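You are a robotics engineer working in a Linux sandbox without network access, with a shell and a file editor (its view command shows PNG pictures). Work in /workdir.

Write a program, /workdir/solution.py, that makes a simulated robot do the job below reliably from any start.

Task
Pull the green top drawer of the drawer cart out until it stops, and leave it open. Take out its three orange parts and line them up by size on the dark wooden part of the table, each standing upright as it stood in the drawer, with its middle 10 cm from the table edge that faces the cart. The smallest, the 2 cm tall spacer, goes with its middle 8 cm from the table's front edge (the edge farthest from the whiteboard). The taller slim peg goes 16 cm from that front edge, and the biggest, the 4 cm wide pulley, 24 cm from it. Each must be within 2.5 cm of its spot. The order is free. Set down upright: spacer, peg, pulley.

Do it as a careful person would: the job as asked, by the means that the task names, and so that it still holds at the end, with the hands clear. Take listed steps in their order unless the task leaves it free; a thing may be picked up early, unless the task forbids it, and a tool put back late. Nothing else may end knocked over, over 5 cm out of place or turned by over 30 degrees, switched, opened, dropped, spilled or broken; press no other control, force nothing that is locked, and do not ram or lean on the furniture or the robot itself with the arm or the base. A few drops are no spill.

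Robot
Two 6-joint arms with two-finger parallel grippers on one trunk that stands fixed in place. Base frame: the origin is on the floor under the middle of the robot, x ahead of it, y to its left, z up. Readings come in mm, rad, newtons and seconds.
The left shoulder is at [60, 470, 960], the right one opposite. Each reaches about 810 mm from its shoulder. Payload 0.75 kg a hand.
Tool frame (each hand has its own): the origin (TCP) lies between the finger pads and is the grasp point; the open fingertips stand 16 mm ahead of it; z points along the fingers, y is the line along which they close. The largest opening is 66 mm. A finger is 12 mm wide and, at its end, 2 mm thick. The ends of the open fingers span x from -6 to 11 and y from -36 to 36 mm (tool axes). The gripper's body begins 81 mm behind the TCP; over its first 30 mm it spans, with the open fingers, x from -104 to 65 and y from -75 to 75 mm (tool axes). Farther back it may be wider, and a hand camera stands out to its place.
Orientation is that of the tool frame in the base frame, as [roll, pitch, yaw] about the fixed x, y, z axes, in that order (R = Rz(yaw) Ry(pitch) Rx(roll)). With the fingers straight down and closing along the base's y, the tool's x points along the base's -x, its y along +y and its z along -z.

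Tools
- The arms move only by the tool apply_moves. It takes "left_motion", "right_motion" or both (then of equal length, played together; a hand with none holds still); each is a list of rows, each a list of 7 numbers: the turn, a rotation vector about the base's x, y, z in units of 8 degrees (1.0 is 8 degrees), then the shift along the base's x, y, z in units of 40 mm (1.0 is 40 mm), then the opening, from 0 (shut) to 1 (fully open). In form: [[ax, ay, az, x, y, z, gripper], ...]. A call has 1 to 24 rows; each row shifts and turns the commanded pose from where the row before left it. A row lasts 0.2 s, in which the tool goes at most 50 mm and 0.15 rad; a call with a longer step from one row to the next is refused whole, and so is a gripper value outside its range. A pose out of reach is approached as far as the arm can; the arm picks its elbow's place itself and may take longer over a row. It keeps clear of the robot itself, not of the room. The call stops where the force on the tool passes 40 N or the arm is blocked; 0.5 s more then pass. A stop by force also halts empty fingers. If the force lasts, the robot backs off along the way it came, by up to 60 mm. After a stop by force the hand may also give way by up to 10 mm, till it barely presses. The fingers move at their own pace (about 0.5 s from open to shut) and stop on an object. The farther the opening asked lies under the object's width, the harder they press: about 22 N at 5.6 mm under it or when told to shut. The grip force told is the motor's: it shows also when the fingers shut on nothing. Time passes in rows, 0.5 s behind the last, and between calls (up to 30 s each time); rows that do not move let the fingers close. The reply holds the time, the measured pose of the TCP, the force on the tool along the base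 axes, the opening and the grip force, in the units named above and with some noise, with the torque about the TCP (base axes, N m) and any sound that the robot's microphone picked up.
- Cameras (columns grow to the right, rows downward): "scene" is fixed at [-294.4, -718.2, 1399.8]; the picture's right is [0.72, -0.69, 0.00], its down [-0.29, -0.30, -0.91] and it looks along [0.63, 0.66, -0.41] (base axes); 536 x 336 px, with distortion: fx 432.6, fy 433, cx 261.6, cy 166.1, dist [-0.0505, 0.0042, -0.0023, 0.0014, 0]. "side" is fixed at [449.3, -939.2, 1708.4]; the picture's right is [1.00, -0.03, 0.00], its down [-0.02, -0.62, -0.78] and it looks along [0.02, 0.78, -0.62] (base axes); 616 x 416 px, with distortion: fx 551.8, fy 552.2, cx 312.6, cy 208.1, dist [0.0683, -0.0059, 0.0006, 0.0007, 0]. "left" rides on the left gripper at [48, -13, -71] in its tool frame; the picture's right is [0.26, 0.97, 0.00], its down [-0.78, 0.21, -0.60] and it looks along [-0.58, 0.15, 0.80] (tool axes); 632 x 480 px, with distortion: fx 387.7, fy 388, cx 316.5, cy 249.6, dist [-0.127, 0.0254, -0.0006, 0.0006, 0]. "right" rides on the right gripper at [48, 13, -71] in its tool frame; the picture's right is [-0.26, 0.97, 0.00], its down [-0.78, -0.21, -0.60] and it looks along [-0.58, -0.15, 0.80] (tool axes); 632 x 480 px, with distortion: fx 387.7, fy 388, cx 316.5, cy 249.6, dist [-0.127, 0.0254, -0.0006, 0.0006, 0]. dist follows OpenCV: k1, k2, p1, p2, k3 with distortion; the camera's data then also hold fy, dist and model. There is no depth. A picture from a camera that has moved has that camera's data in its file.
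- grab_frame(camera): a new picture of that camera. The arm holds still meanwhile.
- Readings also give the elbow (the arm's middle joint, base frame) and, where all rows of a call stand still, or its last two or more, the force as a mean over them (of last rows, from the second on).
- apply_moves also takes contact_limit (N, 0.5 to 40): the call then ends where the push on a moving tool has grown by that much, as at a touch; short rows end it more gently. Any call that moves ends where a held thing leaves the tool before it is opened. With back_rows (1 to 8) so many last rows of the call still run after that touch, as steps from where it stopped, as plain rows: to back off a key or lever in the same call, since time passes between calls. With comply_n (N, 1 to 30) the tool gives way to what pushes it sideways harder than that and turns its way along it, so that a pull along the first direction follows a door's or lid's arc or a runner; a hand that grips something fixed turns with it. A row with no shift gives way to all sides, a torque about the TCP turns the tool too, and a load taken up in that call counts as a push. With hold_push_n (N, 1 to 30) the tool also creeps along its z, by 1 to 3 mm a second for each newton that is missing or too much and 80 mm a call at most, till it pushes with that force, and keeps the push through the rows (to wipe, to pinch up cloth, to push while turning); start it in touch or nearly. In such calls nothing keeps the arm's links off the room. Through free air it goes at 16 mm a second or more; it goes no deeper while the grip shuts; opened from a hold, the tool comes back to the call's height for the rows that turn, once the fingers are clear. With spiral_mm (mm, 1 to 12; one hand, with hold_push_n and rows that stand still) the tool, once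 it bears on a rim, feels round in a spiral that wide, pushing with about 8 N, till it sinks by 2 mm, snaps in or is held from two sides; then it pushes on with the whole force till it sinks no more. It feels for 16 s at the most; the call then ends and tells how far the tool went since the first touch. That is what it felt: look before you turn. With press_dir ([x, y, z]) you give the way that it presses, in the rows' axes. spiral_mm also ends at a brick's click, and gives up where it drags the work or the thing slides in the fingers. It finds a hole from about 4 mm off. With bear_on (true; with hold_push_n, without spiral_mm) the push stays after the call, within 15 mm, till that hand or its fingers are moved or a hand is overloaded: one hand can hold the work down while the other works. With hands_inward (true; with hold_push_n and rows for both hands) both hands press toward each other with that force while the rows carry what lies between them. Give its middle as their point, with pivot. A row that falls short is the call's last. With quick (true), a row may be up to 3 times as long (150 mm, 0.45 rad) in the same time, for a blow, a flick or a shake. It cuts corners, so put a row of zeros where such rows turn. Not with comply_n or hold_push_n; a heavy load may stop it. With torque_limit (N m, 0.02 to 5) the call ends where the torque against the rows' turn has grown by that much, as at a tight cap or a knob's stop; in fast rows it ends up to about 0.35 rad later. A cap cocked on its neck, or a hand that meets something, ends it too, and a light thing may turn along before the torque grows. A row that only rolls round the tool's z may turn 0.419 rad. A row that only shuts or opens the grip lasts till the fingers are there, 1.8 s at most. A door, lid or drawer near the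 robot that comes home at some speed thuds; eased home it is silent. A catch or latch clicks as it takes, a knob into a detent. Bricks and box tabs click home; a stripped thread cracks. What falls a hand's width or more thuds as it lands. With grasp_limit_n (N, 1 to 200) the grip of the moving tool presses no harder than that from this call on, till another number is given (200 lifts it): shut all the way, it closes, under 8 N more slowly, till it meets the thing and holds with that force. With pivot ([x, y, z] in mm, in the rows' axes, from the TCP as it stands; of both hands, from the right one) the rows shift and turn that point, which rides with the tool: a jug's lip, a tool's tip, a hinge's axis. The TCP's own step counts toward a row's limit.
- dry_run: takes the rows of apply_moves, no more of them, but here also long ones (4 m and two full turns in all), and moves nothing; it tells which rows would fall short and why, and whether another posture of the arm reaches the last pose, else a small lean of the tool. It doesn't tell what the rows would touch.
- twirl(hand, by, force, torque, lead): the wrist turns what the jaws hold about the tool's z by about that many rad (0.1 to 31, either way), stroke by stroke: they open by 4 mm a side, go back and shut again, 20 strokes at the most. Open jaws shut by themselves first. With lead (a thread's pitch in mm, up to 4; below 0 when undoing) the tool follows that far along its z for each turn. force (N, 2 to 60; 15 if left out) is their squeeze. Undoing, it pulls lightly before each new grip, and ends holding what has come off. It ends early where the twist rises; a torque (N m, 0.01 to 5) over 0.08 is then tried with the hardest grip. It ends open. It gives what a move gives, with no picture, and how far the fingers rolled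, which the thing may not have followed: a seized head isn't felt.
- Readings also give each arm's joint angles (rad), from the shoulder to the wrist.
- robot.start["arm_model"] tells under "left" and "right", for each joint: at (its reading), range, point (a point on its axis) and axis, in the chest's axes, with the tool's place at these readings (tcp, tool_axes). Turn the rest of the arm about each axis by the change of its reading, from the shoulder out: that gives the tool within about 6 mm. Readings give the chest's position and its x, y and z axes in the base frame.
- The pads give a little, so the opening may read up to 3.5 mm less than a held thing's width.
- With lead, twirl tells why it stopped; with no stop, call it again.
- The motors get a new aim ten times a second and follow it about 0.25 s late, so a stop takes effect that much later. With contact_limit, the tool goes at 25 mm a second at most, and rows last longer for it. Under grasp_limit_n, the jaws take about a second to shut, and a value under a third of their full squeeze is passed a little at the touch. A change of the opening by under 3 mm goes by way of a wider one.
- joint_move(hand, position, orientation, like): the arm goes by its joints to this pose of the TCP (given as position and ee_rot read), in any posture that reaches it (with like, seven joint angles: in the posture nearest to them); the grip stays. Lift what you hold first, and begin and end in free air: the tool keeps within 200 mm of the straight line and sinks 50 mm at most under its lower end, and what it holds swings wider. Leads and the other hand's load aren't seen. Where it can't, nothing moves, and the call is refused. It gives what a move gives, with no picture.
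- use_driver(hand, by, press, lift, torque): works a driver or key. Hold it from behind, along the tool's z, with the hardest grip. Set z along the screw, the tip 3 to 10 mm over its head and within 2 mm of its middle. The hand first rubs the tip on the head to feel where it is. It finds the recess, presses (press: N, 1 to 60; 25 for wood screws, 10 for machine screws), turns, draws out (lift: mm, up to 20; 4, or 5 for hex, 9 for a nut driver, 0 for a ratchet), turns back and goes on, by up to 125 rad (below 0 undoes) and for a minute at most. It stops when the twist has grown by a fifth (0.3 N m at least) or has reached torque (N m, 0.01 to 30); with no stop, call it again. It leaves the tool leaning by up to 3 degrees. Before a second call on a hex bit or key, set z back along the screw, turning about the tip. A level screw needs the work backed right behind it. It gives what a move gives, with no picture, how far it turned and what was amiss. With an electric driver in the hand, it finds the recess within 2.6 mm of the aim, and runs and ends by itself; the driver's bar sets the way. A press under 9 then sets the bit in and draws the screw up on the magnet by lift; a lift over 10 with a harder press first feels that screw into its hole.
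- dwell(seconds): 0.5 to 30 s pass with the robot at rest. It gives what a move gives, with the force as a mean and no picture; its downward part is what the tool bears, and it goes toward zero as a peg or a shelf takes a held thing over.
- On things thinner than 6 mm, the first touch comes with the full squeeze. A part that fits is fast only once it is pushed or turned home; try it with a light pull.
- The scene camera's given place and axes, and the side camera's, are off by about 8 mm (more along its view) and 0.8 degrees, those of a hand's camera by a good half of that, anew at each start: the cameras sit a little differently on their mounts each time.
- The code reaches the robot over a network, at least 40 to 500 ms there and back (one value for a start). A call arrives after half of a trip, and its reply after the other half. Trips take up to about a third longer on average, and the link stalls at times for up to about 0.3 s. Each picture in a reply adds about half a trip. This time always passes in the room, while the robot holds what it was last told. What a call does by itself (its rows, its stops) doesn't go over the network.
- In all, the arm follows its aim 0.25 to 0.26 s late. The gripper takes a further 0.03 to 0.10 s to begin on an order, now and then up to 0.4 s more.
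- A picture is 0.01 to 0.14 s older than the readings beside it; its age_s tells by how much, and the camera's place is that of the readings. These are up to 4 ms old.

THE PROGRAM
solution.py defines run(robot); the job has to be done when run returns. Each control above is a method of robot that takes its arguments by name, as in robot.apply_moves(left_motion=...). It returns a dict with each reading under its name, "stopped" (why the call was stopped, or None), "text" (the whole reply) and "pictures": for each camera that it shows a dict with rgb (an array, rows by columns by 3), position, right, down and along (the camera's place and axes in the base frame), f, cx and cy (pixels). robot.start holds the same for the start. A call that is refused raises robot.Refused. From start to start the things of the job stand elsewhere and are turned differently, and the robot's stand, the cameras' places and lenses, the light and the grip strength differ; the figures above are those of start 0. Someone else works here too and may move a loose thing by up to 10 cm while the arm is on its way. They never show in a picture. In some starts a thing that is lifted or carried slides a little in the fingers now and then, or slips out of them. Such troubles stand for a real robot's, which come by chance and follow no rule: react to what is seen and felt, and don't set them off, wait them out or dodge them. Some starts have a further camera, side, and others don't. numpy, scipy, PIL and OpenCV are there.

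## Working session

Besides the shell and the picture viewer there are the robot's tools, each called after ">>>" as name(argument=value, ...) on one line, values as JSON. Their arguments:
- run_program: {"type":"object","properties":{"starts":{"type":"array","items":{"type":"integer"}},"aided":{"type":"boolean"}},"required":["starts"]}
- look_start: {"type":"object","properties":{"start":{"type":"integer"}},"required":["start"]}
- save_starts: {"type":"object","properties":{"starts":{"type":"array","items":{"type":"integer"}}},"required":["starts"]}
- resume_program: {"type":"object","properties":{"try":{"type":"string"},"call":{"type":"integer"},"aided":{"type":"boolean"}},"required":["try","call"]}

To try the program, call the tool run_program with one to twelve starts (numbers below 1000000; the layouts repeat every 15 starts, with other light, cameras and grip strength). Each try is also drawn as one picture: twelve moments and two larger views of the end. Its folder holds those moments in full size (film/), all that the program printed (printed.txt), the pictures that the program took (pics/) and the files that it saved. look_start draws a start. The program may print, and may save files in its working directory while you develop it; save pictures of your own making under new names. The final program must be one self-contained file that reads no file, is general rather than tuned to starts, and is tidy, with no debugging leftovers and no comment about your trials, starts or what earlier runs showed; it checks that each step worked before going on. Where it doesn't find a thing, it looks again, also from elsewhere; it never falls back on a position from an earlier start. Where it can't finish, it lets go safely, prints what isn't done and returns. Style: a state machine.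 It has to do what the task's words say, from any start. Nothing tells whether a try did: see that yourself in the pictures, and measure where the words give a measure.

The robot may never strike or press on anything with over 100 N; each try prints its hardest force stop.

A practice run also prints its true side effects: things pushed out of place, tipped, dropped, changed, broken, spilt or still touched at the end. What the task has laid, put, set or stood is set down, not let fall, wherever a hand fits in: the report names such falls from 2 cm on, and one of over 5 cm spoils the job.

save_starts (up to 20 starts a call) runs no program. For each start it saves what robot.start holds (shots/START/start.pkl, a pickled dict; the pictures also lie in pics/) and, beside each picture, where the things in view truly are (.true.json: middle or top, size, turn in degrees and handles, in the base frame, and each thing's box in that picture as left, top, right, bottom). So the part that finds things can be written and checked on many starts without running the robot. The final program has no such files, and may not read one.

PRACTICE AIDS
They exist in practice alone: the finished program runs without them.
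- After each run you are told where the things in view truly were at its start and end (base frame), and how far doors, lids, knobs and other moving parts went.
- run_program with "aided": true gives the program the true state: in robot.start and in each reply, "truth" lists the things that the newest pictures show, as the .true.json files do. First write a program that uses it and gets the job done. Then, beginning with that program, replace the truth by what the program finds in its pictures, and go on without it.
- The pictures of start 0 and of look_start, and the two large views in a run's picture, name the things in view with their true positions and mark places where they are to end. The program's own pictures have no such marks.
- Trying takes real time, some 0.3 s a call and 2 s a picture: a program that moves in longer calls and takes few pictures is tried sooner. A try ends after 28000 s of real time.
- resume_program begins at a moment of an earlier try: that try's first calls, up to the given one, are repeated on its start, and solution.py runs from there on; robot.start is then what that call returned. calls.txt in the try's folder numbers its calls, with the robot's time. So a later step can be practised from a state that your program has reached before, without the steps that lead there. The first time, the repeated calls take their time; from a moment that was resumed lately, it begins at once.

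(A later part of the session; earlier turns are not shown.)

>>> run_program(starts=[0,8], aided=true)

```text
start 0: the program crashed; ended at 136 s after 82 calls; force stops 0; side effects: none; picture: runs/007_start0/film.png
truly, at the start (base frame, mm): green cart drawer middle [865.0, -250.0, 800.0], slid to 26.0 (shut 0.0, open 260.0); long printed spacer middle [742.0, -197.0, 797.0], turned 56.0 degrees; work table top [813.0, 540.0, 740.0], turned -90.0 degrees; solid printed peg middle [761.0, -239.0, 809.0], turned -69.0 degrees; printed pulley middle [820.0, -192.0, 809.0], turned -92.0 degrees
truly, at the end (base frame, mm): green cart drawer middle [631.0, -250.0, 800.0], slid to 260.0 (shut 0.0, open 260.0); long printed spacer middle [508.0, -197.0, 797.0], turned 56.0 degrees; work table top [813.0, 540.0, 740.0], turned -90.0 degrees; solid printed peg middle [526.0, -239.0, 809.0], turned -68.0 degrees; printed pulley middle [586.0, -192.0, 809.0], turned -92.0 degrees; heat shrink pack middle [767.0, -290.0, 872.0], turned -90.0 degrees; sticky note block middle [703.0, -175.0, 727.0], turned -82.0 degrees; upper maroon cart drawer middle [779.0, -250.0, 715.0], slid to 112.0 (shut 0.0, open 260.0); sanding sheet pack middle [875.0, -205.0, 879.0], turned 180.0 degrees
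truly, parts that move: green cart drawer slides from 0 (shut) to 260 (open) mm: 26 at the start, 26 to 260 on the way, 260 at the end; upper maroon cart drawer slides from 0 (shut) to 260 (open) mm: 112 at the start, 112 to 112 on the way, 112 at the end; block three brass insert slides from 0 (shut) to 4 (open) mm: 0 at the start, 0 to 0 on the way, 0 at the end; lower maroon cart drawer slides from 0 (shut) to 260 (open) mm: 60 at the start, 60 to 60 on the way, 60 at the end; orange cart drawer slides from 0 (shut) to 260 (open) mm: 0 at the start, 0 to 0 on the way, 0 at the end
[-16.6  -0.5  -8.7] [-23.8 -10.3   1.7] 46.0 None
shut [-15.3  -0.8  -7.7] [-8.8 -2.   4. ] 27.1 None
30 [-43.8  -1.3  -8.2] [21.9  9.6 -1.5] 27.1 None
pull [-84.   -1.   -8.6] [19.3  9.7 -2.3] 27.0 None
pull [-124.5   -1.1   -9. ] [18.4  9.4 -4.7] 27.0 None
pull [-165.4   -0.8   -9.1] [16.2  7.8 -8.9] 27.0 None
pull [-205.5   -0.7   -9.5] [ 15.7   8.1 -10.4] 27.0 None
pull [-246.6   -0.7  -10. ] [ 16.5   8.9 -14.7] 27.0 None
pull [-246.9   -0.8   -9.8] [ 0.9 -1.6  0.6] 27.0 stopped in row 3 (right hand): the force on the tool changed by as much as was asked; the commanded pose now lies on the row's line, as far along as the tool got
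again [-246.9   -0.9   -9.8] [-2.8 -2.1  0.2] 27.0 stopped in row 2 (right hand): the force on the tool changed by as much as was asked; the commanded pose now lies on the row's line, as far along as the tool got
again [-246.8   -0.8   -9.8] [-2.1 -2.   0.2] 27.0 stopped in row 2 (right hand): the force on the tool changed by as much as was asked; the commanded pose now lies on the row's line, as far along as the tool got
open [-246.2   -1.1   -9.5] [ 1.5 -0.1 -0.6] 46.0 None
Traceback (most recent call last):
  File "solution.py", line 561, in run
    try: inner(spy)
         ~~~~~^^^^^
  File "solution.py", line 527, in run
    for v in [(x+60,y,980,0,0),(x+80,y,1050,-10,15),(x+130,y-90,960,0,70),(x+110,y+90,960,10,-60),(x+120,y+20,910,5,20),(x+130,y-30,890,5,-10),(x+20,y,900,20,0),(x-60,y,930,10,0),(x-30,y-130,930,10,50),(x+150,y,920,10,140)]: view(*v)
                                                                                                                                                                                                                                 ~~~~^^^^
  File "solution.py", line 505, in view
    p=np.array([x,y,z],float); b=a.chain.bearing(p); a.go(p,hand_axes(b,t,h-b),within=15); return a.look()
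                                                     ~~~~^^^^^^^^^^^^^^^^^^^^^^^^^^^^^^^^
  File "solution.py", line 472, in go
    if not self.follow([*via, (place, axes)], speed):
           ~~~~~~~~~~~^^^^^^^^^^^^^^^^^^^^^^^^^^^^^^
  File "solution.py", line 458, in follow
    raise Trouble("the way leads out of the arm's reach")
<run_path>.Trouble: the way leads out of the arm's reach

start 8: the program ran to its end; ended at 167 s after 108 calls; force stops 0; side effects: none; picture: runs/007_start8/film.png
truly, at the start (base frame, mm): green cart drawer middle [815.0, -300.0, 800.0], slid to 26.0 (shut 0.0, open 260.0); long printed spacer middle [700.0, -217.0, 797.0], turned -99.0 degrees; work table top [763.0, 490.0, 740.0], turned -90.0 degrees; solid printed peg middle [694.0, -286.0, 809.0], turned 18.0 degrees; printed pulley middle [763.0, -229.0, 809.0], turned -8.0 degrees; voltage converter board middle [657.0, 76.0, 748.0], turned 118.0 degrees; bus adapter board middle [662.0, 130.0, 746.0], turned -29.0 degrees; bus adapter board middle [661.0, 180.0, 746.0], turned 164.0 degrees; signal wire middle [594.0, 284.0, 741.0]; heat shrink pack middle [717.0, -340.0, 872.0], turned -90.0 degrees; signal wire middle [596.0, 286.0, 741.0]
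truly, at the end (base frame, mm): green cart drawer middle [581.0, -300.0, 800.0], slid to 260.0 (shut 0.0, open 260.0); long printed spacer middle [466.0, -217.0, 797.0], turned -99.0 degrees; work table top [763.0, 490.0, 740.0], turned -90.0 degrees; solid printed peg middle [460.0, -286.0, 809.0], turned 18.0 degrees; printed pulley middle [529.0, -229.0, 809.0], turned -8.0 degrees; heat shrink pack middle [717.0, -340.0, 872.0], turned -90.0 degrees; sticky note block middle [653.0, -225.0, 727.0], turned -82.0 degrees; upper maroon cart drawer middle [729.0, -300.0, 715.0], slid to 112.0 (shut 0.0, open 260.0); sanding sheet pack middle [825.0, -255.0, 879.0], turned 180.0 degrees; lower maroon cart drawer middle [781.0, -300.0, 630.0], slid to 60.0 (shut 0.0, open 260.0); printed mount block middle [550.0, 470.0, 748.0], turned -87.0 degrees; voltage converter board middle [657.0, 76.0, 748.0], turned 118.0 degrees; printed mount block middle [550.0, 535.0, 748.0], turned -95.0 degrees
truly, parts that move: green cart drawer slides from 0 (shut) to 260 (open) mm: 26 at the start, 26 to 260 on the way, 260 at the end; upper maroon cart drawer slides from 0 (shut) to 260 (open) mm: 112 at the start, 112 to 112 on the way, 112 at the end; lower maroon cart drawer slides from 0 (shut) to 260 (open) mm: 60 at the start, 60 to 60 on the way, 60 at the end; block three brass insert slides from 0 (shut) to 4 (open) mm: 0 at the start, 0 to 0 on the way, 0 at the end; orange cart drawer slides from 0 (shut) to 260 (open) mm: 0 at the start, 0 to 0 on the way, 0 at the end
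2252
[ 651.  -287.2  852. ] 0.016533808780094816 [-381.5  179.1 -114.3]
[ 651.7 -287.3  851.6] 0.020129490228814148
pre [-31.5   1.1  25.5] [-20.7  -7.2  -0.4] 45.9 None
at [-16.7  -0.2  -7.1] [-20.   -7.4   2.6] 45.9 None
shut [-14.8   0.8  -5.9] [-18.4  -5.9   1.6] 26.9 None
30 [-45.2   0.8  -6.1] [20.9  9.5 -1.4] 26.9 None
pull [-85.9   0.9  -6.4] [18.9  7.9 -3.7] 26.9 None
pull [-127.5    1.    -6.3] [18.5 11.7 -7.6] 26.9 None
pull [-168.     0.9   -6.4] [16.9 12.7 -7.4] 26.9 None
pull [-207.4    1.2   -6.8] [ 17.   14.1 -14.2] 26.9 None
pull [-248.8    1.6   -7. ] [1.6 0.4 0.1] 26.9 stopped in row 9 (right hand): the force on the tool changed by as much as was asked; the commanded pose now lies on the row's line, as far along as the tool got
again [-248.7    1.5   -7. ] [ 2.1 -0.3 -0.7] 26.9 stopped in row 3 (right hand): the force on the tool changed by as much as was asked; the commanded pose now lies on the row's line, as far along as the tool got
again [-248.7    1.5   -7. ] [ 2.  -0.7  0.2] 26.9 stopped in row 3 (right hand): the force on the tool changed by as much as was asked; the commanded pose now lies on the row's line, as far along as the tool got
open [-247.9    1.    -6.6] [ 1.2 -0.5  0.2] 45.9 None
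```

```bash
cd /workdir && ls && cat src/a_head.py src/b_cam.py
```

```text
base.py
cal0.py
core.py
crop.py
d1
devlog.py
dv.py
mont.py
pics
runs
sfm.py
shots
solution.py
src
start0
summ.py
t1.py
t10.py
t2.py
t3.py
t4.py
t5.py
t6.py
t7.py
t8.py
t9.py
v
vis.py
"""Open the cart's green drawer and line its three orange parts up on the table.

The right arm does the work.  It first calibrates its joints and its hand camera from
overlapping pictures of the room; every place below is in that calibrated base frame.
Units: mm, N, s; angles in rad unless a name or comment says degrees.
"""
import itertools
from collections import namedtuple

import cv2
import numpy as np
from scipy.ndimage import map_coordinates
from scipy.optimize import least_squares, minimize
from scipy.sparse import coo_matrix
from scipy.sparse.csgraph import connected_components
from scipy.spatial import ConvexHull
from scipy.spatial.transform import Rotation

UP = np.array([0.0, 0.0, 1.0])
FULL_OPENING = 66.0
ARM_JOINTS = [0, 1, 3, 4, 5, 6]  # the readings hold one more joint, which never turns


class Trouble(Exception):
    """A step did not work; the state machine decides how to go on."""


# ---------------------------------------------------------------------------- geometry

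def turn(rotvec):
    return cv2.Rodrigues(np.asarray(rotvec, float))[0]


def turn_between(start, end):
    return Rotation.from_matrix(end @ start.T).as_rotvec()


def unit(vectors):
    return vectors / np.linalg.norm(vectors, axis=-1, keepdims=True)


def hand_axes(heading, lean, roll=0.0):
    """Tool axes with the fingers leaning from straight down toward a heading (degrees)."""
    axes = Rotation.from_euler("ZYZ", [heading, -lean, roll], degrees=True).as_matrix()
    return axes @ np.diag([-1.0, 1.0, -1.0])


def corners(xs, ys, zs):
    return np.array(list(itertools.product(xs, ys, zs)), float)


class Frame:
    """A level frame on a piece of furniture."""

    def __init__(self, origin, yaw):
        self.origin, self.yaw = np.array(origin, float), yaw
        self.axes = turn(yaw * UP)

    def to_base(self, points):
        return self.origin + np.asarray(points, float) @ self.axes.T

    def to_local(self, points):
        return (points - self.origin) @ self.axes


class Chain:
    """Kinematics of one arm."""

    def __init__(self, start, side):
        model = start["arm_model"][side]
        chest, chest_axes = np.array(start["chest position"]), np.array(start["chest axes"])
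        self.rest = np.array(model["at"])[ARM_JOINTS]
        self.limits = np.array(model["range"])[ARM_JOINTS]
        self.points = chest + np.array(model["point"])[ARM_JOINTS] @ chest_axes
        self.spindles = unit(np.array(model["axis"])[ARM_JOINTS] @ chest_axes)
        self.tcp = chest + np.array(model["tcp"]) @ chest_axes
        self.tool = Rotation.from_matrix((np.array(model["tool_axes"]) @ chest_axes).T).as_matrix()
        self.shoulder = self.points[1]

    def _unfold(self, joints):
        axes, shift, points, spindles = np.eye(3), np.zeros(3), [], []
        for point, spindle, angle in zip(self.points, self.spindles, joints - self.rest):
            points.append(axes @ point + shift)
            spindles.append(axes @ spindle)
            axes = axes @ turn(spindle * angle)
            shift = points[-1] - axes @ point
        return axes @ self.tcp + shift, axes @ self.tool, np.array(points), np.array(spindles)

    def forward(self, joints):
        return self._unfold(joints)[:2]

    def inverse(self, place, axes, joints):
        """Joint angles for a tool pose, sought from the given ones; None if there are none."""
        for _ in range(40):
            tcp, tool, points, spindles = self._unfold(joints)
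            miss = np.r_[place - tcp, 200 * turn_between(tool, axes)]
            if np.linalg.norm(miss) < 0.02:
                return joints
            slopes = np.c_[np.cross(spindles, tcp - points), 200 * spindles]
            step = slopes @ np.linalg.solve(slopes.T @ slopes + 9 * np.eye(6), miss)
            joints = joints + step * min(1.0, 0.4 / np.abs(step).max())
            joints = np.clip(joints, *self.limits.T)
        return None

    def bearing(self, place):
        """Heading of a place as seen from the shoulder (degrees)."""
        return np.degrees(np.arctan2(place[1] - self.shoulder[1], place[0] - self.shoulder[0]))


def finger_corners(side, opening):
    """Corners of one finger in the tool frame."""
    points = np.r_[corners((-3.5, 9), (0, 3), (16,)), corners((-26, 31), (2, 25), (-48,)),
                   corners((-18, 22), (2, 25), (-76,))]
    points[:, 1] = side * (points[:, 1] + opening / 2)
    return points


# ---------------------------------------------------------------------------- pictures

class Shot:
    """A picture of the hand camera; Calibration.locate gives it its true place and axes."""

    def __init__(self, picture, joints, opening):
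        self.rgb = np.ascontiguousarray(picture["rgb"], np.uint8)
        self.joints, self.opening = joints, opening
        self.focal = picture["f"]
        self.lens = np.array([[picture["f"], 0, picture["cx"]],
                              [0, picture.get("fy", picture["f"]), picture["cy"]], [0, 0, 1]])
        self.distortion = np.array(picture.get("dist", np.zeros(5)), float)
        axes = np.array([picture["right"], picture["down"], picture["along"]], float).T
        self.place = self.read_place = np.array(picture["position"], float)
        self.axes = self.read_axes = Rotation.from_matrix(axes).as_matrix()
        self.tool = None

    def sights(self, pixels):
        """Lines of sight of pixels in the camera's axes, at unit depth."""
        flat = cv2.undistortPointsIter(np.array(pixels, float).reshape(-1, 1, 2), self.lens,
                                       self.distortion, None, None, (cv2.TERM_CRITERIA_COUNT, 12, 0))
        return np.c_[flat[:, 0], np.ones(len(flat))]

    def on_level(self, pixels, height):
        rays = self.sights(pixels) @ self.axes.T
        return self.place + rays * ((height - self.place[2]) / np.minimum(rays[:, 2:], -1e-3))

    def project(self, points):
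        """Pixels of points; those far out of view are put well outside the picture."""
        local = (points - self.place) @ self.axes
        x, y = np.moveaxis(local[..., :2] / np.maximum(local[..., 2:], 1e-3), -1, 0)
        k1, k2, p1, p2, k3 = self.distortion
        rr = x * x + y * y
        gain = 1 + rr * (k1 + rr * (k2 + rr * k3))
        bent = np.stack([x * gain + 2 * p1 * x * y + p2 * (rr + 2 * x * x),
                         y * gain + 2 * p2 * x * y + p1 * (rr + 2 * y * y)], -1)
        return np.where(rr[..., None] < 2.5, bent * self.lens.diagonal()[:2] + self.lens[:2, 2], -1e3)

    def past_fingers(self, margin):
        """Mask of the pixels that pass the fingers by a margin (pixels)."""
        rows, columns = self.rgb.shape[:2]
        grid = np.stack(np.meshgrid(np.arange(0.5, columns, 2), np.arange(0.5, rows, 2)), -1)
        sights, free = self.sights(grid), True
        tcp, tool = self.tool
        for side in (-1, 1):
            local = (tcp + finger_corners(side, self.opening) @ tool.T - self.place) @ self.axes
            outline = ConvexHull(local[:, :2] / np.maximum(local[:, 2:], 3.0))
            free = free & ((sights @ outline.equations.T).max(1) > margin / self.focal)
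        free = free.reshape(grid.shape[:2]).astype(np.uint8)
        return cv2.resize(free, (columns, rows), interpolation=cv2.INTER_NEAREST)


def sample(image, pixels):
    """Values of a one-channel image between its pixels; zero outside it."""
    return map_coordinates(image, [pixels[..., 1], pixels[..., 0]], np.float32, order=1)


class Calibration:
    """Joint offsets and the hand camera's seat, fitted so that all pictures agree on the room.

    The unknowns: offsets of the five outer joints (that of the first only turns the whole
    frame), then the camera's shift and turn in the tool frame.
    """
    SPREAD = np.r_[np.radians([1.0, 1.0, 3.0, 3.0, 3.0]), [6.0] * 3, np.radians([0.3] * 3)]

    def __init__(self, chain):
        self.chain = chain
        self.errors = np.zeros(len(self.SPREAD))
        self.shots, self.sights, self.looks, self.links = [], [], [], []

    @property
    def joint_offsets(self):
        return np.r_[0.0, self.errors[:5]]

    def _poses(self, shot, errors):
        read_tcp, read_tool = self.chain.forward(shot.joints)
        tcp, tool = self.chain.forward(shot.joints + np.r_[0.0, errors[:5]])
        place = tcp + tool @ (read_tool.T @ (shot.read_place - read_tcp) + errors[5:8])
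        return place, tool @ turn(errors[8:]) @ read_tool.T @ shot.read_axes, (tcp, tool)

    def locate(self, shot):
        shot.place, shot.axes, shot.tool = self._poses(shot, self.errors)
        return shot

    def add(self, shot):
        """Find the shot's landmarks and link them to those of the earlier shots."""
        grey = cv2.cvtColor((255 * (shot.rgb / 255.0) ** 0.6).astype(np.uint8), cv2.COLOR_RGB2GRAY)
        finder = cv2.SIFT_create(2500, contrastThreshold=0.012)
        marks, looks = finder.detectAndCompute(grey, shot.past_fingers(35))
        if len(marks) < 20:
            return
        sights = shot.sights(np.array([mark.pt for mark in marks]) - 0.25)
        looks = np.sqrt(looks / np.maximum(looks.sum(1, keepdims=True), 1))
        firsts = np.cumsum([0] + [len(earlier) for earlier in self.looks])
        for first, old_sights, old_looks in zip(firsts, self.sights, self.looks):
            unlike = np.sqrt(np.maximum(1 - looks @ old_looks.T, 0))
            partner = unlike.argmin(1)
            best, second = np.partition(unlike, 1, axis=1)[:, :2].T
            mutual = unlike.argmin(0)[partner] == np.arange(len(looks))
            new = np.flatnonzero(mutual & (best < 0.78 * second))
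            if len(new) < 15:
                continue
            old = partner[new]
            _, agree = cv2.findEssentialMat(sights[new, :2], old_sights[old, :2], np.eye(3),
                                            cv2.RANSAC, 0.999, 1.2 / shot.focal)
            if agree is not None and np.count_nonzero(agree) >= 12:
                self.links.append(np.c_[firsts[-1] + new, first + old][agree[:, 0] > 0])
        self.shots.append(shot)
        self.sights.append(sights)
        self.looks.append(looks)

    def _sightings(self):
        """Landmark, shot and line of sight of each sighting, sorted by landmark."""
        shot = np.repeat(np.arange(len(self.shots)), [len(sights) for sights in self.sights])
        links = np.concatenate(self.links)
        graph = coo_matrix((np.ones(len(links)), tuple(links.T)), shape=(len(shot),) * 2)
        mark = connected_components(graph, directed=False)[1]
        times = np.bincount(mark)
        in_shots = np.bincount(np.unique(np.c_[mark, shot], axis=0)[:, 0])
        kept = np.flatnonzero(((times > 1) & (times == in_shots))[mark])
        kept = kept[np.argsort(mark[kept], kind="stable")]
        mark = np.unique(mark[kept], return_inverse=True)[1]
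        return mark, shot[kept], unit(np.concatenate(self.sights)[kept])

    def solve(self):
        """Fit the unknowns; returns how many sightings then agree within a pixel."""
        if not self.links:
            return 0
        mark, shot, sights = self._sightings()
        firsts = np.flatnonzero(np.r_[1, np.diff(mark)])
        weights, ranges = np.ones(len(mark)), np.full(len(mark), 500.0)

        def misses(errors):
            poses = [self._poses(each, errors) for each in self.shots]
            places = np.array([pose[0] for pose in poses])[shot]
            rays = np.einsum("nij,nj->ni", np.array([pose[1] for pose in poses])[shot], sights)
            across = (1 + 1e-9) * np.eye(3) - rays[:, :, None] * rays[:, None, :]
            across *= ((weights / ranges) ** 2)[:, None, None]
            marks = np.linalg.solve(np.add.reduceat(across, firsts),
                                    np.add.reduceat(across @ places[:, :, None], firsts))
            ways = marks[mark, :, 0] - places
            lengths = np.maximum(np.linalg.norm(ways, axis=1), 120.0)
            return self.shots[0].focal * (ways / lengths[:, None] - rays), lengths

        def residuals(errors):
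            return np.r_[(misses(errors)[0] * weights[:, None]).ravel(), errors / self.SPREAD]

        for slack in (20, 14, 10, 7, 5, 3, 2, 1.4, 1, 0.7, 0.5, 0.5, 0.5, 0.5, 0.5):
            miss, ranges = misses(self.errors)
            worst = np.maximum.reduceat((miss ** 2).sum(1), firsts)[mark]
            weights = 1 / (slack + worst / (6 * slack))
            now = residuals(self.errors)
            nudges = np.diag(1e-4 * self.SPREAD)
            slopes = np.array([residuals(self.errors + nudge) - now for nudge in nudges]).T
            self.errors = self.errors - nudges @ np.linalg.lstsq(slopes, now, rcond=None)[0]
        for each in self.shots:
            self.locate(each)
        return np.count_nonzero(np.linalg.norm(misses(self.errors)[0], axis=1) < 1)
```

```bash
cd /workdir && cat src/c_furn.py src/e_arm.py && cat devlog.py dv.py mont.py crop.py
```

```text
# ---------------------------------------------------------------------------- furniture

# The drawer's frame: origin in the middle of the rim's inner front edge, x into the cart.
RIM_HEIGHT = 852.0
HANDLE_FRONT, HANDLE_HALF_WIDTH, HANDLE_LIP = -25.0, 50.0, -16.0
RIM_WIDTH, DRAWER_HALF_WIDTH, DRAWER_FLOOR = 8.0, 130.0, -65.0
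# The table's frame: origin at the front corner next to the cart, x toward the whiteboard.
TABLE_HEIGHT = 740.0


def line(start, end):
    return np.linspace(start, end, 14)


def mirrored(curves):
    return [curve * (1, side, 1) for curve in curves for side in (-1, 1)]


class EdgeMatch:
    """Rates how well the edges of a model lie on the colour steps of several shots."""

    def __init__(self, shots):
        self.shots = shots
        self.free = [shot.past_fingers(6).astype(np.float32) for shot in shots]
        for free in self.free:
            free[:4] = free[-4:] = free[:, :4] = free[:, -4:] = 0
        self.focus(2.0)

    def focus(self, blur):
        self.blur = blur
        self.images = [cv2.GaussianBlur(np.sqrt(shot.rgb.astype(np.float32)), (0, 0), blur)
                       for shot in self.shots]

    def support(self, curves):
        """For curves (base frame): the strength of each, summed over the shots, and how many see it."""
        strength, seen = 0.0, 0.0
        for shot, image, free in zip(self.shots, self.images, self.free):
            pixels = shot.project(curves)
            across = self.blur * unit(np.gradient(pixels, axis=1) + 1e-9)[..., ::-1] * (1, -1)
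            one, other = (cv2.remap(image, (pixels + side).astype(np.float32), None, cv2.INTER_LINEAR)
                          for side in (across, -across))
            visible = sample(free, pixels)
            step = ((one - other) * visible[..., None]).sum(1) / (visible.sum(1, keepdims=True) + 1)
            strength = strength + np.sqrt(np.linalg.norm(step, axis=1)) * visible.mean(1)
            seen = seen + visible.mean(1)
        return strength, seen

    def clarity(self, curves):
        strength, seen = self.support(curves)
        return strength / (seen + 0.5)

    def refine(self, frame, curves):
        """The frame near the given one in which the curves fit best."""
        def moved(change):
            return Frame(frame.origin + change[:3], frame.yaw + change[3] / 150)

        weights = self.support(frame.to_base(curves))[1]
        change = np.zeros(4)
        for blur, reach in ((2.5, 4.0), (1.4, 2.0), (0.8, 1.0)):
            self.focus(blur)
            simplex = change + reach * np.r_[np.zeros((1, 4)), np.eye(4)]
            change = minimize(lambda trial: -self.clarity(moved(trial).to_base(curves)) @ weights, change,
                              method="Nelder-Mead",
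                              options={"initial_simplex": simplex, "xatol": 0.05 * reach, "fatol": 1}).x
        return moved(change)


def greenness(rgb):
    red, green, blue = np.moveaxis(cv2.GaussianBlur(rgb, (0, 0), 1).astype(np.float32), -1, 0)
    return np.clip(((green - np.maximum(red, blue)) / (green + 12) - 0.1) / 0.12, 0, 1)


def drawer_edges(length):
    """The drawer's edges, for a rim that stands so far out of the cart."""
    bend = np.linspace(0, np.pi / 2, 14)
    arc = np.c_[-np.cos(bend), np.sin(bend), 0 * bend]
    inner, outer, hub = DRAWER_HALF_WIDTH, DRAWER_HALF_WIDTH + RIM_WIDTH, (12, DRAWER_HALF_WIDTH - 12, 0)
    front, half, lip = HANDLE_FRONT, HANDLE_HALF_WIDTH, HANDLE_LIP
    edges = [line((0, 0, 0), (0, 60, 0)), line((0, 60, 0), (0, inner - 12, 0)),
             hub + 12 * arc, hub + (12 + RIM_WIDTH) * arc,
             line((front, 0, 0), (front, half, 0)), line((front, 0, lip), (front, half, lip)),
             line((front, half, 0), (front, half, lip)), line((front, half, 0), (-RIM_WIDTH, half, 0)),
             line((-RIM_WIDTH, half, 0), (-RIM_WIDTH, inner - 12, 0))]
    for start in np.arange(12, length - 70, 70):
        edges += [line((start, side, 0), (start + 70, side, 0)) for side in (inner, outer)]
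    return np.array(mirrored(edges))


def find_drawer(shots):
    """The drawer's frame, sought by its green front wall; None if the shots do not show it."""
    wall = corners((3,), np.linspace(-112, 112, 9), (-58, -32, -6))
    around = np.r_[corners((3,), np.linspace(-100, 100, 7), (-84, -96)),
                   corners((0,), (-158, -146, 146, 158), (-58, -44, -30))]
    probes = np.r_[wall, around]
    worth = np.r_[np.full(len(wall), 1 / len(wall)), np.full(len(around), -1 / len(around))]
    origins = corners(np.arange(350, 850, 6), np.arange(-500, 0, 6), (RIM_HEIGHT,))
    views = [(shot, greenness(shot.rgb), shot.past_fingers(4).astype(np.float32)) for shot in shots]
    best, found = 0.55, None
    for yaw in np.radians([0, -5, 5, -10, 10]):
        points = origins[:, None] + probes @ turn(yaw * UP).T
        green, seen = 0.0, 0.5
        for shot, colour, free in views:
            pixels = shot.project(points)
            green, seen = green + sample(colour * free, pixels), seen + sample(free, pixels)
        score = (green / seen) @ worth
        if score.max() > best:
            best, found = score.max(), Frame(origins[score.argmax()], yaw)
    return found and EdgeMatch(shots).refine(found, drawer_edges(0))


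def find_table(shots, drawer):
    """The table's frame, sought by the two edges at its corner; None if the shots do not show it."""
    match = EdgeMatch(shots)
    stretches = np.array([line((start, 0, 0), (start + 90, 0, 0)) for start in (15, 105, 195)])
    side_edge, front_edge = stretches, stretches[..., [1, 0, 2]]

    def clearest(edge, places):
        curves = drawer.to_base((places[:, None, None] + edge).reshape(-1, *edge.shape[1:]))
        strength, seen = (each.reshape(len(places), -1).mean(1) for each in match.support(curves))
        return places[np.argmax(strength / (seen + 2))]

    level = (TABLE_HEIGHT - RIM_HEIGHT,)
    side = clearest(side_edge, corners((-350,), np.arange(150, 400, 1.5), level))[1]
    corner = clearest(front_edge, corners(np.arange(-550, -200, 1.5), (side,), level))
    edges = np.r_[side_edge, front_edge]
    table = match.refine(Frame(drawer.to_base(corner), drawer.yaw), edges)
    return table if match.clarity(table.to_base(edges)).reshape(2, -1).mean(1).min() > 0.6 else None


# ---------------------------------------------------------------------------- motion

class Arm:
    """Moves one hand along straight lines, making up for joint offsets and joint friction."""
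    FRICTION_LAG = np.radians([0.05, 0.9, 0.35, 0.12, 0.18, 0.1])  # by which a joint trails its aim

    def __init__(self, robot, side):
        self.robot, self.side = robot, side
        self.chain = Chain(robot.start, side)
        self.calibration = Calibration(self.chain)
        self.lag = np.zeros(6)
        self.asked_opening = FULL_OPENING
        self._read(robot.start)

    def _read(self, reply):
        place = np.array(reply[self.side + "_position"], float)
        axes = Rotation.from_euler("xyz", reply[self.side + "_ee_rot"]).as_matrix()
        rough = np.array(reply[self.side + "_joint angles"], float)[ARM_JOINTS]
        fine = self.chain.inverse(place, axes, rough)
        self.joints = rough if fine is None else fine
        self.opening = reply[self.side + "_opening"]
        self.force = np.array(reply[self.side + "_wrist_force"], float)
        self.stopped = reply["stopped"]

    def pose(self):
        return self.chain.forward(self.joints + self.calibration.joint_offsets)

    def _play(self, steps, **options):
        """Send steps (turn, shift) as rows; tells whether they all ran."""
        grip = float(np.clip(self.asked_opening / FULL_OPENING, 0, 1))
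        rows = [[*map(float, np.degrees(step[:3]) / 8), *map(float, step[3:] / 40), grip] for step in steps]
        for batch in np.array_split(np.arange(len(rows)), -(-len(rows) // 24)):
            motion = {self.side + "_motion": [rows[index] for index in batch]}
            self._read(self.robot.apply_moves(**motion, **options))
            if self.stopped:
                self.lag[:] = 0
                return False
        return True

    def follow(self, poses, speed=120.0, **options):
        """Go through the poses once, at a speed in mm/s; tells whether nothing stopped the arm."""
        offsets = self.calibration.joint_offsets
        joints, lag, steps = self.joints + offsets, self.lag, []
        place, axes = self.pose()
        aim = self.chain.forward(self.joints + lag)
        for goal, goal_axes in poses:
            shift, swing = goal - place, turn_between(axes, goal_axes)
            count = int(max(np.linalg.norm(shift), 220 * np.linalg.norm(swing)) / (0.2 * speed)) + 1
            for share in np.arange(1, count + 1) / count:
                onward = self.chain.inverse(place + share * shift, turn(share * swing) @ axes, joints)
                if onward is None:
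                    raise Trouble("the way leads out of the arm's reach")
                lag = np.clip(lag + 12 * (onward - joints), -self.FRICTION_LAG, self.FRICTION_LAG)
                joints, last, aim = onward, aim, self.chain.forward(onward - offsets + lag)
                step = np.r_[turn_between(last[1], aim[1]), aim[0] - last[0]]
                pieces = int(max(np.linalg.norm(step[:3]) / 0.14, np.linalg.norm(step[3:]) / 45)) + 1
                steps += [step / pieces] * pieces
            place, axes = goal, goal_axes
        self.lag = lag
        return self._play(steps, **options)

    def go(self, place, axes=None, via=(), within=6.0, speed=120.0):
        """Go to a pose and correct until the readings are that near to it."""
        axes = self.pose()[1] if axes is None else axes
        for _ in range(7):
            if not self.follow([*via, (place, axes)], speed):
                raise Trouble(f"the arm was stopped: {self.stopped}")
            via = ()
            tcp, tool = self.pose()
            miss = max(np.linalg.norm(place - tcp), 80 * np.linalg.norm(turn_between(tool, axes)))
            if miss <= within:
                return
        if miss > within + 3:
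            raise Trouble(f"the hand stays {miss:.0f} mm off its aim")

    def grip(self, opening, **options):
        self.asked_opening = opening
        self._play([np.zeros(6)] * 2, **options)

    def rest(self):
        """Wait until the arm has stopped creeping."""
        for _ in range(5):
            before = self.joints
            self._read(self.robot.dwell(seconds=0.5))
            if np.abs(self.joints - before).max() < 0.006:
                break

    def look(self):
        self.rest()
        picture = self.robot.grab_frame(camera=self.side)["pictures"][self.side]
        return self.calibration.locate(Shot(picture, self.joints, self.opening))



import pickle, sys, traceback
np.set_printoptions(suppress=True,linewidth=200,precision=1)
SHOTS=[]
class Spy:
    def __init__(s,r): s._r=r; s._f=open('spy.txt','w'); s._n=0; s.truth=r.start.get('truth'); s.tr={}
    def __getattr__(s,k):
        f=getattr(s._r,k)
        if k in('start','Refused'): return f
        def g(**kw):
            r=f(**kw); s._n+=1
            who='<'.join(x.name for x in traceback.extract_stack()[::-1][1:6] if x.name not in('_play','follow','run','<module>','inner','_run_code','_run_module_as_main'))
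            m=kw.get('right_motion'); d=f"{len(m)}r {np.sum(m,0)[3:6]*40}" if m else ''
            o={a:b for a,b in kw.items() if 'motion' not in a and a not in('seconds','camera')}
            if 'right_position' in r:
                extra=[x[:110] for x in r['text'].split('\n') if not x.startswith(('left','right_','chest','time','right joints'))]
                s._f.write(f"{s._n} {r['time']} {who} {d} {o or ''} p{r['right_position']} F{r['right_wrist_force']} o{r['right_opening']}/{r['right_gripper_force']} q{np.degrees(r['right_joint angles'])[ARM_JOINTS]} {extra or ''}\n")
            else: s._f.write(f"{s._n} {who} {k} shot{len(SHOTS)}\n")
            if r.get('truth'): s.truth=r['truth']; s.tr.update({t['name']:t for t in s.truth})
            s._f.flush(); return r
        return g
_look=Arm.look
def look2(self,*a,**k):
    s=_look(self,*a,**k); s.call=self.robot._n; s.truth=dict(self.robot.tr); SHOTS.append(s); return s
Arm.look=look2
inner=run
def run(robot):
    spy=Spy(robot)
    class Tee:
        def __init__(s,o): s.o=o
        def write(s,t): s.o.write(t); spy._f.write(t)
        def flush(s): s.o.flush()
    old=sys.stdout; sys.stdout=Tee(old)
    try: inner(spy)
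    finally:
        sys.stdout=old; spy._f.flush()
        keep='rgb joints opening focal lens distortion place axes read_place read_axes tool call truth'.split()
        pickle.dump([{k:getattr(s,k) for k in keep} for s in SHOTS],open('shots.pkl','wb'))
import importlib,pickle,sys,glob
from core import *
from mont import mont
from vis import dots,bgr,dense
np.set_printoptions(suppress=True,linewidth=200,precision=1)
def load(run):
    out=[]
    for d in pickle.load(open(f'runs/{run}/shots.pkl','rb')):
        s=Shot.__new__(Shot); s.__dict__.update(d); out.append(s)
    return out
def tomo(shots,fr,axis,span,us,zs):
    # edge support of lines along local axis
    U,Z=np.meshgrid(us,zs); P=np.zeros(U.shape+(len(span),3)); P[...,axis]=span; P[...,1-axis]=U[...,None]; P[...,2]=Z[...,None]
    P=fr.to_base(P); tot=0; n=0
    for s in shots:
        uv=s.project(P); t=unit(s.project(P+fr.axes[:,axis])-uv+1e-9); nn=t[...,::-1]*[1,-1]
        m=sample(s.past_fingers(5).astype(np.float32),uv)>.9
        g=np.stack([(sample(np.sqrt(s.rgb[...,c].astype(np.float32)),uv+.6*nn)-sample(np.sqrt(s.rgb[...,c].astype(np.float32)),uv-.6*nn))*m for c in range(3)],-1)
        ok=m.mean(-1)>.5
        tot=tot+np.sqrt(np.linalg.norm(g.sum(-2),axis=-1)/np.maximum(m.sum(-1),1))*ok; n=n+ok
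    return tot/(n+.5)
def show(T,us,zs,sc):
    im=cv2.applyColorMap((255*np.clip((T-np.percentile(T,30))/(T.max()-np.percentile(T,30)),0,1)).astype(np.uint8),cv2.COLORMAP_INFERNO); im=cv2.resize(im,None,fx=sc,fy=sc)
    for i,u in enumerate(us):
        if abs(u%10)<1e-6:
            cv2.putText(im,str(int(u)),(i*sc-10,10),0,.35,(255,255,255))
            for j,z in enumerate(zs):
                if abs(z%10)<1e-6: cv2.circle(im,(i*sc+sc//2,j*sc+sc//2),1,(255,255,0),-1); cv2.putText(im,str(int(z)),(0,j*sc+6),0,.35,(255,255,255))
    return im
import sys,cv2,numpy as np
def mont(files,out,cols=3,w=632,h=480,labels=None):
    ims=[]
    for i,f in enumerate(files):
        im=cv2.imread(f) if isinstance(f,str) else f
        if im is None: im=np.zeros((h,w,3),np.uint8)
        im=cv2.resize(im,(w,h),interpolation=cv2.INTER_AREA if im.shape[1]>w else cv2.INTER_CUBIC)
        lab=labels[i] if labels else (f[-28:] if isinstance(f,str) else str(i))
        cv2.putText(im,lab,(3,14),0,0.45,(0,255,255),1)
        ims.append(im)
    while len(ims)%cols: ims.append(np.zeros((h,w,3),np.uint8))
    cv2.imwrite(out,np.vstack([np.hstack(ims[i:i+cols]) for i in range(0,len(ims),cols)]))
if __name__=='__main__':
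    mont(sys.argv[5:],sys.argv[1],int(sys.argv[2]),int(sys.argv[3]),int(sys.argv[4]))
import sys,cv2
f,x0,y0,x1,y1,s,out=sys.argv[1],*map(int,sys.argv[2:7]),sys.argv[7]
im=cv2.imread(f)[y0:y1,x0:x1]
g=float(sys.argv[8]) if len(sys.argv)>8 else 1
im=(255*(im/255.)**g).astype('uint8')
cv2.imwrite(out,cv2.resize(im,None,fx=s,fy=s,interpolation=cv2.INTER_CUBIC))
```

```bash
cd /workdir && wc -l core.py solution.py && tail -n +$(( $(wc -l < core.py) + 1 )) solution.py | head -120; cat runs/007_start8/printed.txt
```

```text
  499 core.py
  565 solution.py
 1064 total
SWEEP=[(400,-260,1020,0,0),(450,-380,980,15,25),(480,-250,960,25,0),(490,-200,990,0,-30),(420,-100,1000,15,-40),(330,-20,1000,5,-30),(300,80,980,20,-10),(330,60,960,15,-85),(240,-50,1000,0,20),(230,-200,1050,0,40),(330,-250,1020,-5,85),(400,-150,960,5,130),(450,-200,980,20,100),(430,-120,950,30,50),(350,-330,1100,20,30)]
def run(robot):
    l=Arm(robot,'left'); l.go(np.array([330,400,1080.]),within=30)
    a=Arm(robot,'right'); C=a.calibration
    def view(x,y,z,t,h):
        p=np.array([x,y,z],float); b=a.chain.bearing(p); a.go(p,hand_axes(b,t,h-b),within=15); return a.look()
    def st(tag): print(tag,D.to_local(a.pose()[0]),a.force,a.opening,a.stopped)
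    for v in SWEEP: C.add(view(*v))
    print(C.solve())
    D=find_drawer(C.shots); T=find_table(C.shots,D); print(D.origin,D.yaw,D.to_local(T.origin))
    R=hand_axes(np.degrees(D.yaw),28 if D.origin[0]<680 else 36,90)
    g=D.origin-2*R[:,2]+(23-5.5)*R[:,1]
    a.go(g-70*R[:,2],R,within=4); s=a.look(); D2=EdgeMatch(C.shots[:5]+[s]*3).refine(D,drawer_edges(0)); print(D2.origin,D2.yaw); D=D2
    g=D.origin-2*R[:,2]+(23-5.5)*R[:,1]
    a.grip(46)
    a.go(g-35*R[:,2],R,within=2,speed=50); st('pre')
    a.go(g,R,within=1.5,speed=30); st('at'); a.look()
    a.grip(0); st('shut'); a.look(); gl=D.to_local(g)
    a.follow([(D.to_base(gl+[-30,0,0]),R)],30); st('30')
    for i in range(8):
        p=D.to_local(a.pose()[0]); ok=a.follow([(D.to_base(np.r_[p[0]-40,gl[1:]]),R)],25,contact_limit=8); st('pull')
        if not ok and p[0]<-200: break
    for i in range(2):
        p=D.to_local(a.pose()[0]); ok=a.follow([(D.to_base(np.r_[p[0]-20,gl[1:]]),R)],15,contact_limit=8); st('again')
    a.look()
    a.grip(46); st('open'); a.go(a.pose()[0]-60*R[:,2]); a.grip(66)
    x,y=D.origin[0]-260,D.origin[1]
    for v in [(x+60,y,980,0,0),(x+80,y,1050,-10,15),(x+130,y-90,960,0,70),(x+110,y+90,960,10,-60),(x+120,y+20,910,5,20),(x+130,y-30,890,5,-10),(x+20,y,900,20,0),(x-60,y,930,10,0),(x-30,y-130,930,10,50),(x+150,y,920,10,140)]: view(*v)

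import pickle, sys, traceback
np.set_printoptions(suppress=True,linewidth=200,precision=1)
SHOTS=[]
class Spy:
    def __init__(s,r): s._r=r; s._f=open('spy.txt','w'); s._n=0; s.truth=r.start.get('truth'); s.tr={}
    def __getattr__(s,k):
        f=getattr(s._r,k)
        if k in('start','Refused'): return f
        def g(**kw):
            r=f(**kw); s._n+=1
            who='<'.join(x.name for x in traceback.extract_stack()[::-1][1:6] if x.name not in('_play','follow','run','<module>','inner','_run_code','_run_module_as_main'))
            m=kw.get('right_motion'); d=f"{len(m)}r {np.sum(m,0)[3:6]*40}" if m else ''
            o={a:b for a,b in kw.items() if 'motion' not in a and a not in('seconds','camera')}
            if 'right_position' in r:
                extra=[x[:110] for x in r['text'].split('\n') if not x.startswith(('left','right_','chest','time','right joints'))]
                s._f.write(f"{s._n} {r['time']} {who} {d} {o or ''} p{r['right_position']} F{r['right_wrist_force']} o{r['right_opening']}/{r['right_gripper_force']} q{np.degrees(r['right_joint angles'])[ARM_JOINTS]} {extra or ''}\n")
            else: s._f.write(f"{s._n} {who} {k} shot{len(SHOTS)}\n")
            if r.get('truth'): s.truth=r['truth']; s.tr.update({t['name']:t for t in s.truth})
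            s._f.flush(); return r
        return g
_look=Arm.look
def look2(self,*a,**k):
    s=_look(self,*a,**k); s.call=self.robot._n; s.truth=dict(self.robot.tr); SHOTS.append(s); return s
Arm.look=look2
inner=run
def run(robot):
    spy=Spy(robot)
    class Tee:
        def __init__(s,o): s.o=o
        def write(s,t): s.o.write(t); spy._f.write(t)
        def flush(s): s.o.flush()
    old=sys.stdout; sys.stdout=Tee(old)
    try: inner(spy)
    finally:
        sys.stdout=old; spy._f.flush()
        keep='rgb joints opening focal lens distortion place axes read_place read_axes tool call truth'.split()
        pickle.dump([{k:getattr(s,k) for k in keep} for s in SHOTS],open('shots.pkl','wb'))
2252
[ 651.  -287.2  852. ] 0.016533808780094816 [-381.5  179.1 -114.3]
[ 651.7 -287.3  851.6] 0.020129490228814148
pre [-31.5   1.1  25.5] [-20.7  -7.2  -0.4] 45.9 None
at [-16.7  -0.2  -7.1] [-20.   -7.4   2.6] 45.9 None
shut [-14.8   0.8  -5.9] [-18.4  -5.9   1.6] 26.9 None
30 [-45.2   0.8  -6.1] [20.9  9.5 -1.4] 26.9 None
pull [-85.9   0.9  -6.4] [18.9  7.9 -3.7] 26.9 None
pull [-127.5    1.    -6.3] [18.5 11.7 -7.6] 26.9 None
pull [-168.     0.9   -6.4] [16.9 12.7 -7.4] 26.9 None
pull [-207.4    1.2   -6.8] [ 17.   14.1 -14.2] 26.9 None
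pull [-248.8    1.6   -7. ] [1.6 0.4 0.1] 26.9 stopped in row 9 (right hand): the force on the tool changed by as much as was asked; the commanded pose now lies on the row's line, as far along as the tool got
again [-248.7    1.5   -7. ] [ 2.1 -0.3 -0.7] 26.9 stopped in row 3 (right hand): the force on the tool changed by as much as was asked; the commanded pose now lies on the row's line, as far along as the tool got
again [-248.7    1.5   -7. ] [ 2.  -0.7  0.2] 26.9 stopped in row 3 (right hand): the force on the tool changed by as much as was asked; the commanded pose now lies on the row's line, as far along as the tool got
open [-247.9    1.    -6.6] [ 1.2 -0.5  0.2] 45.9 None
```

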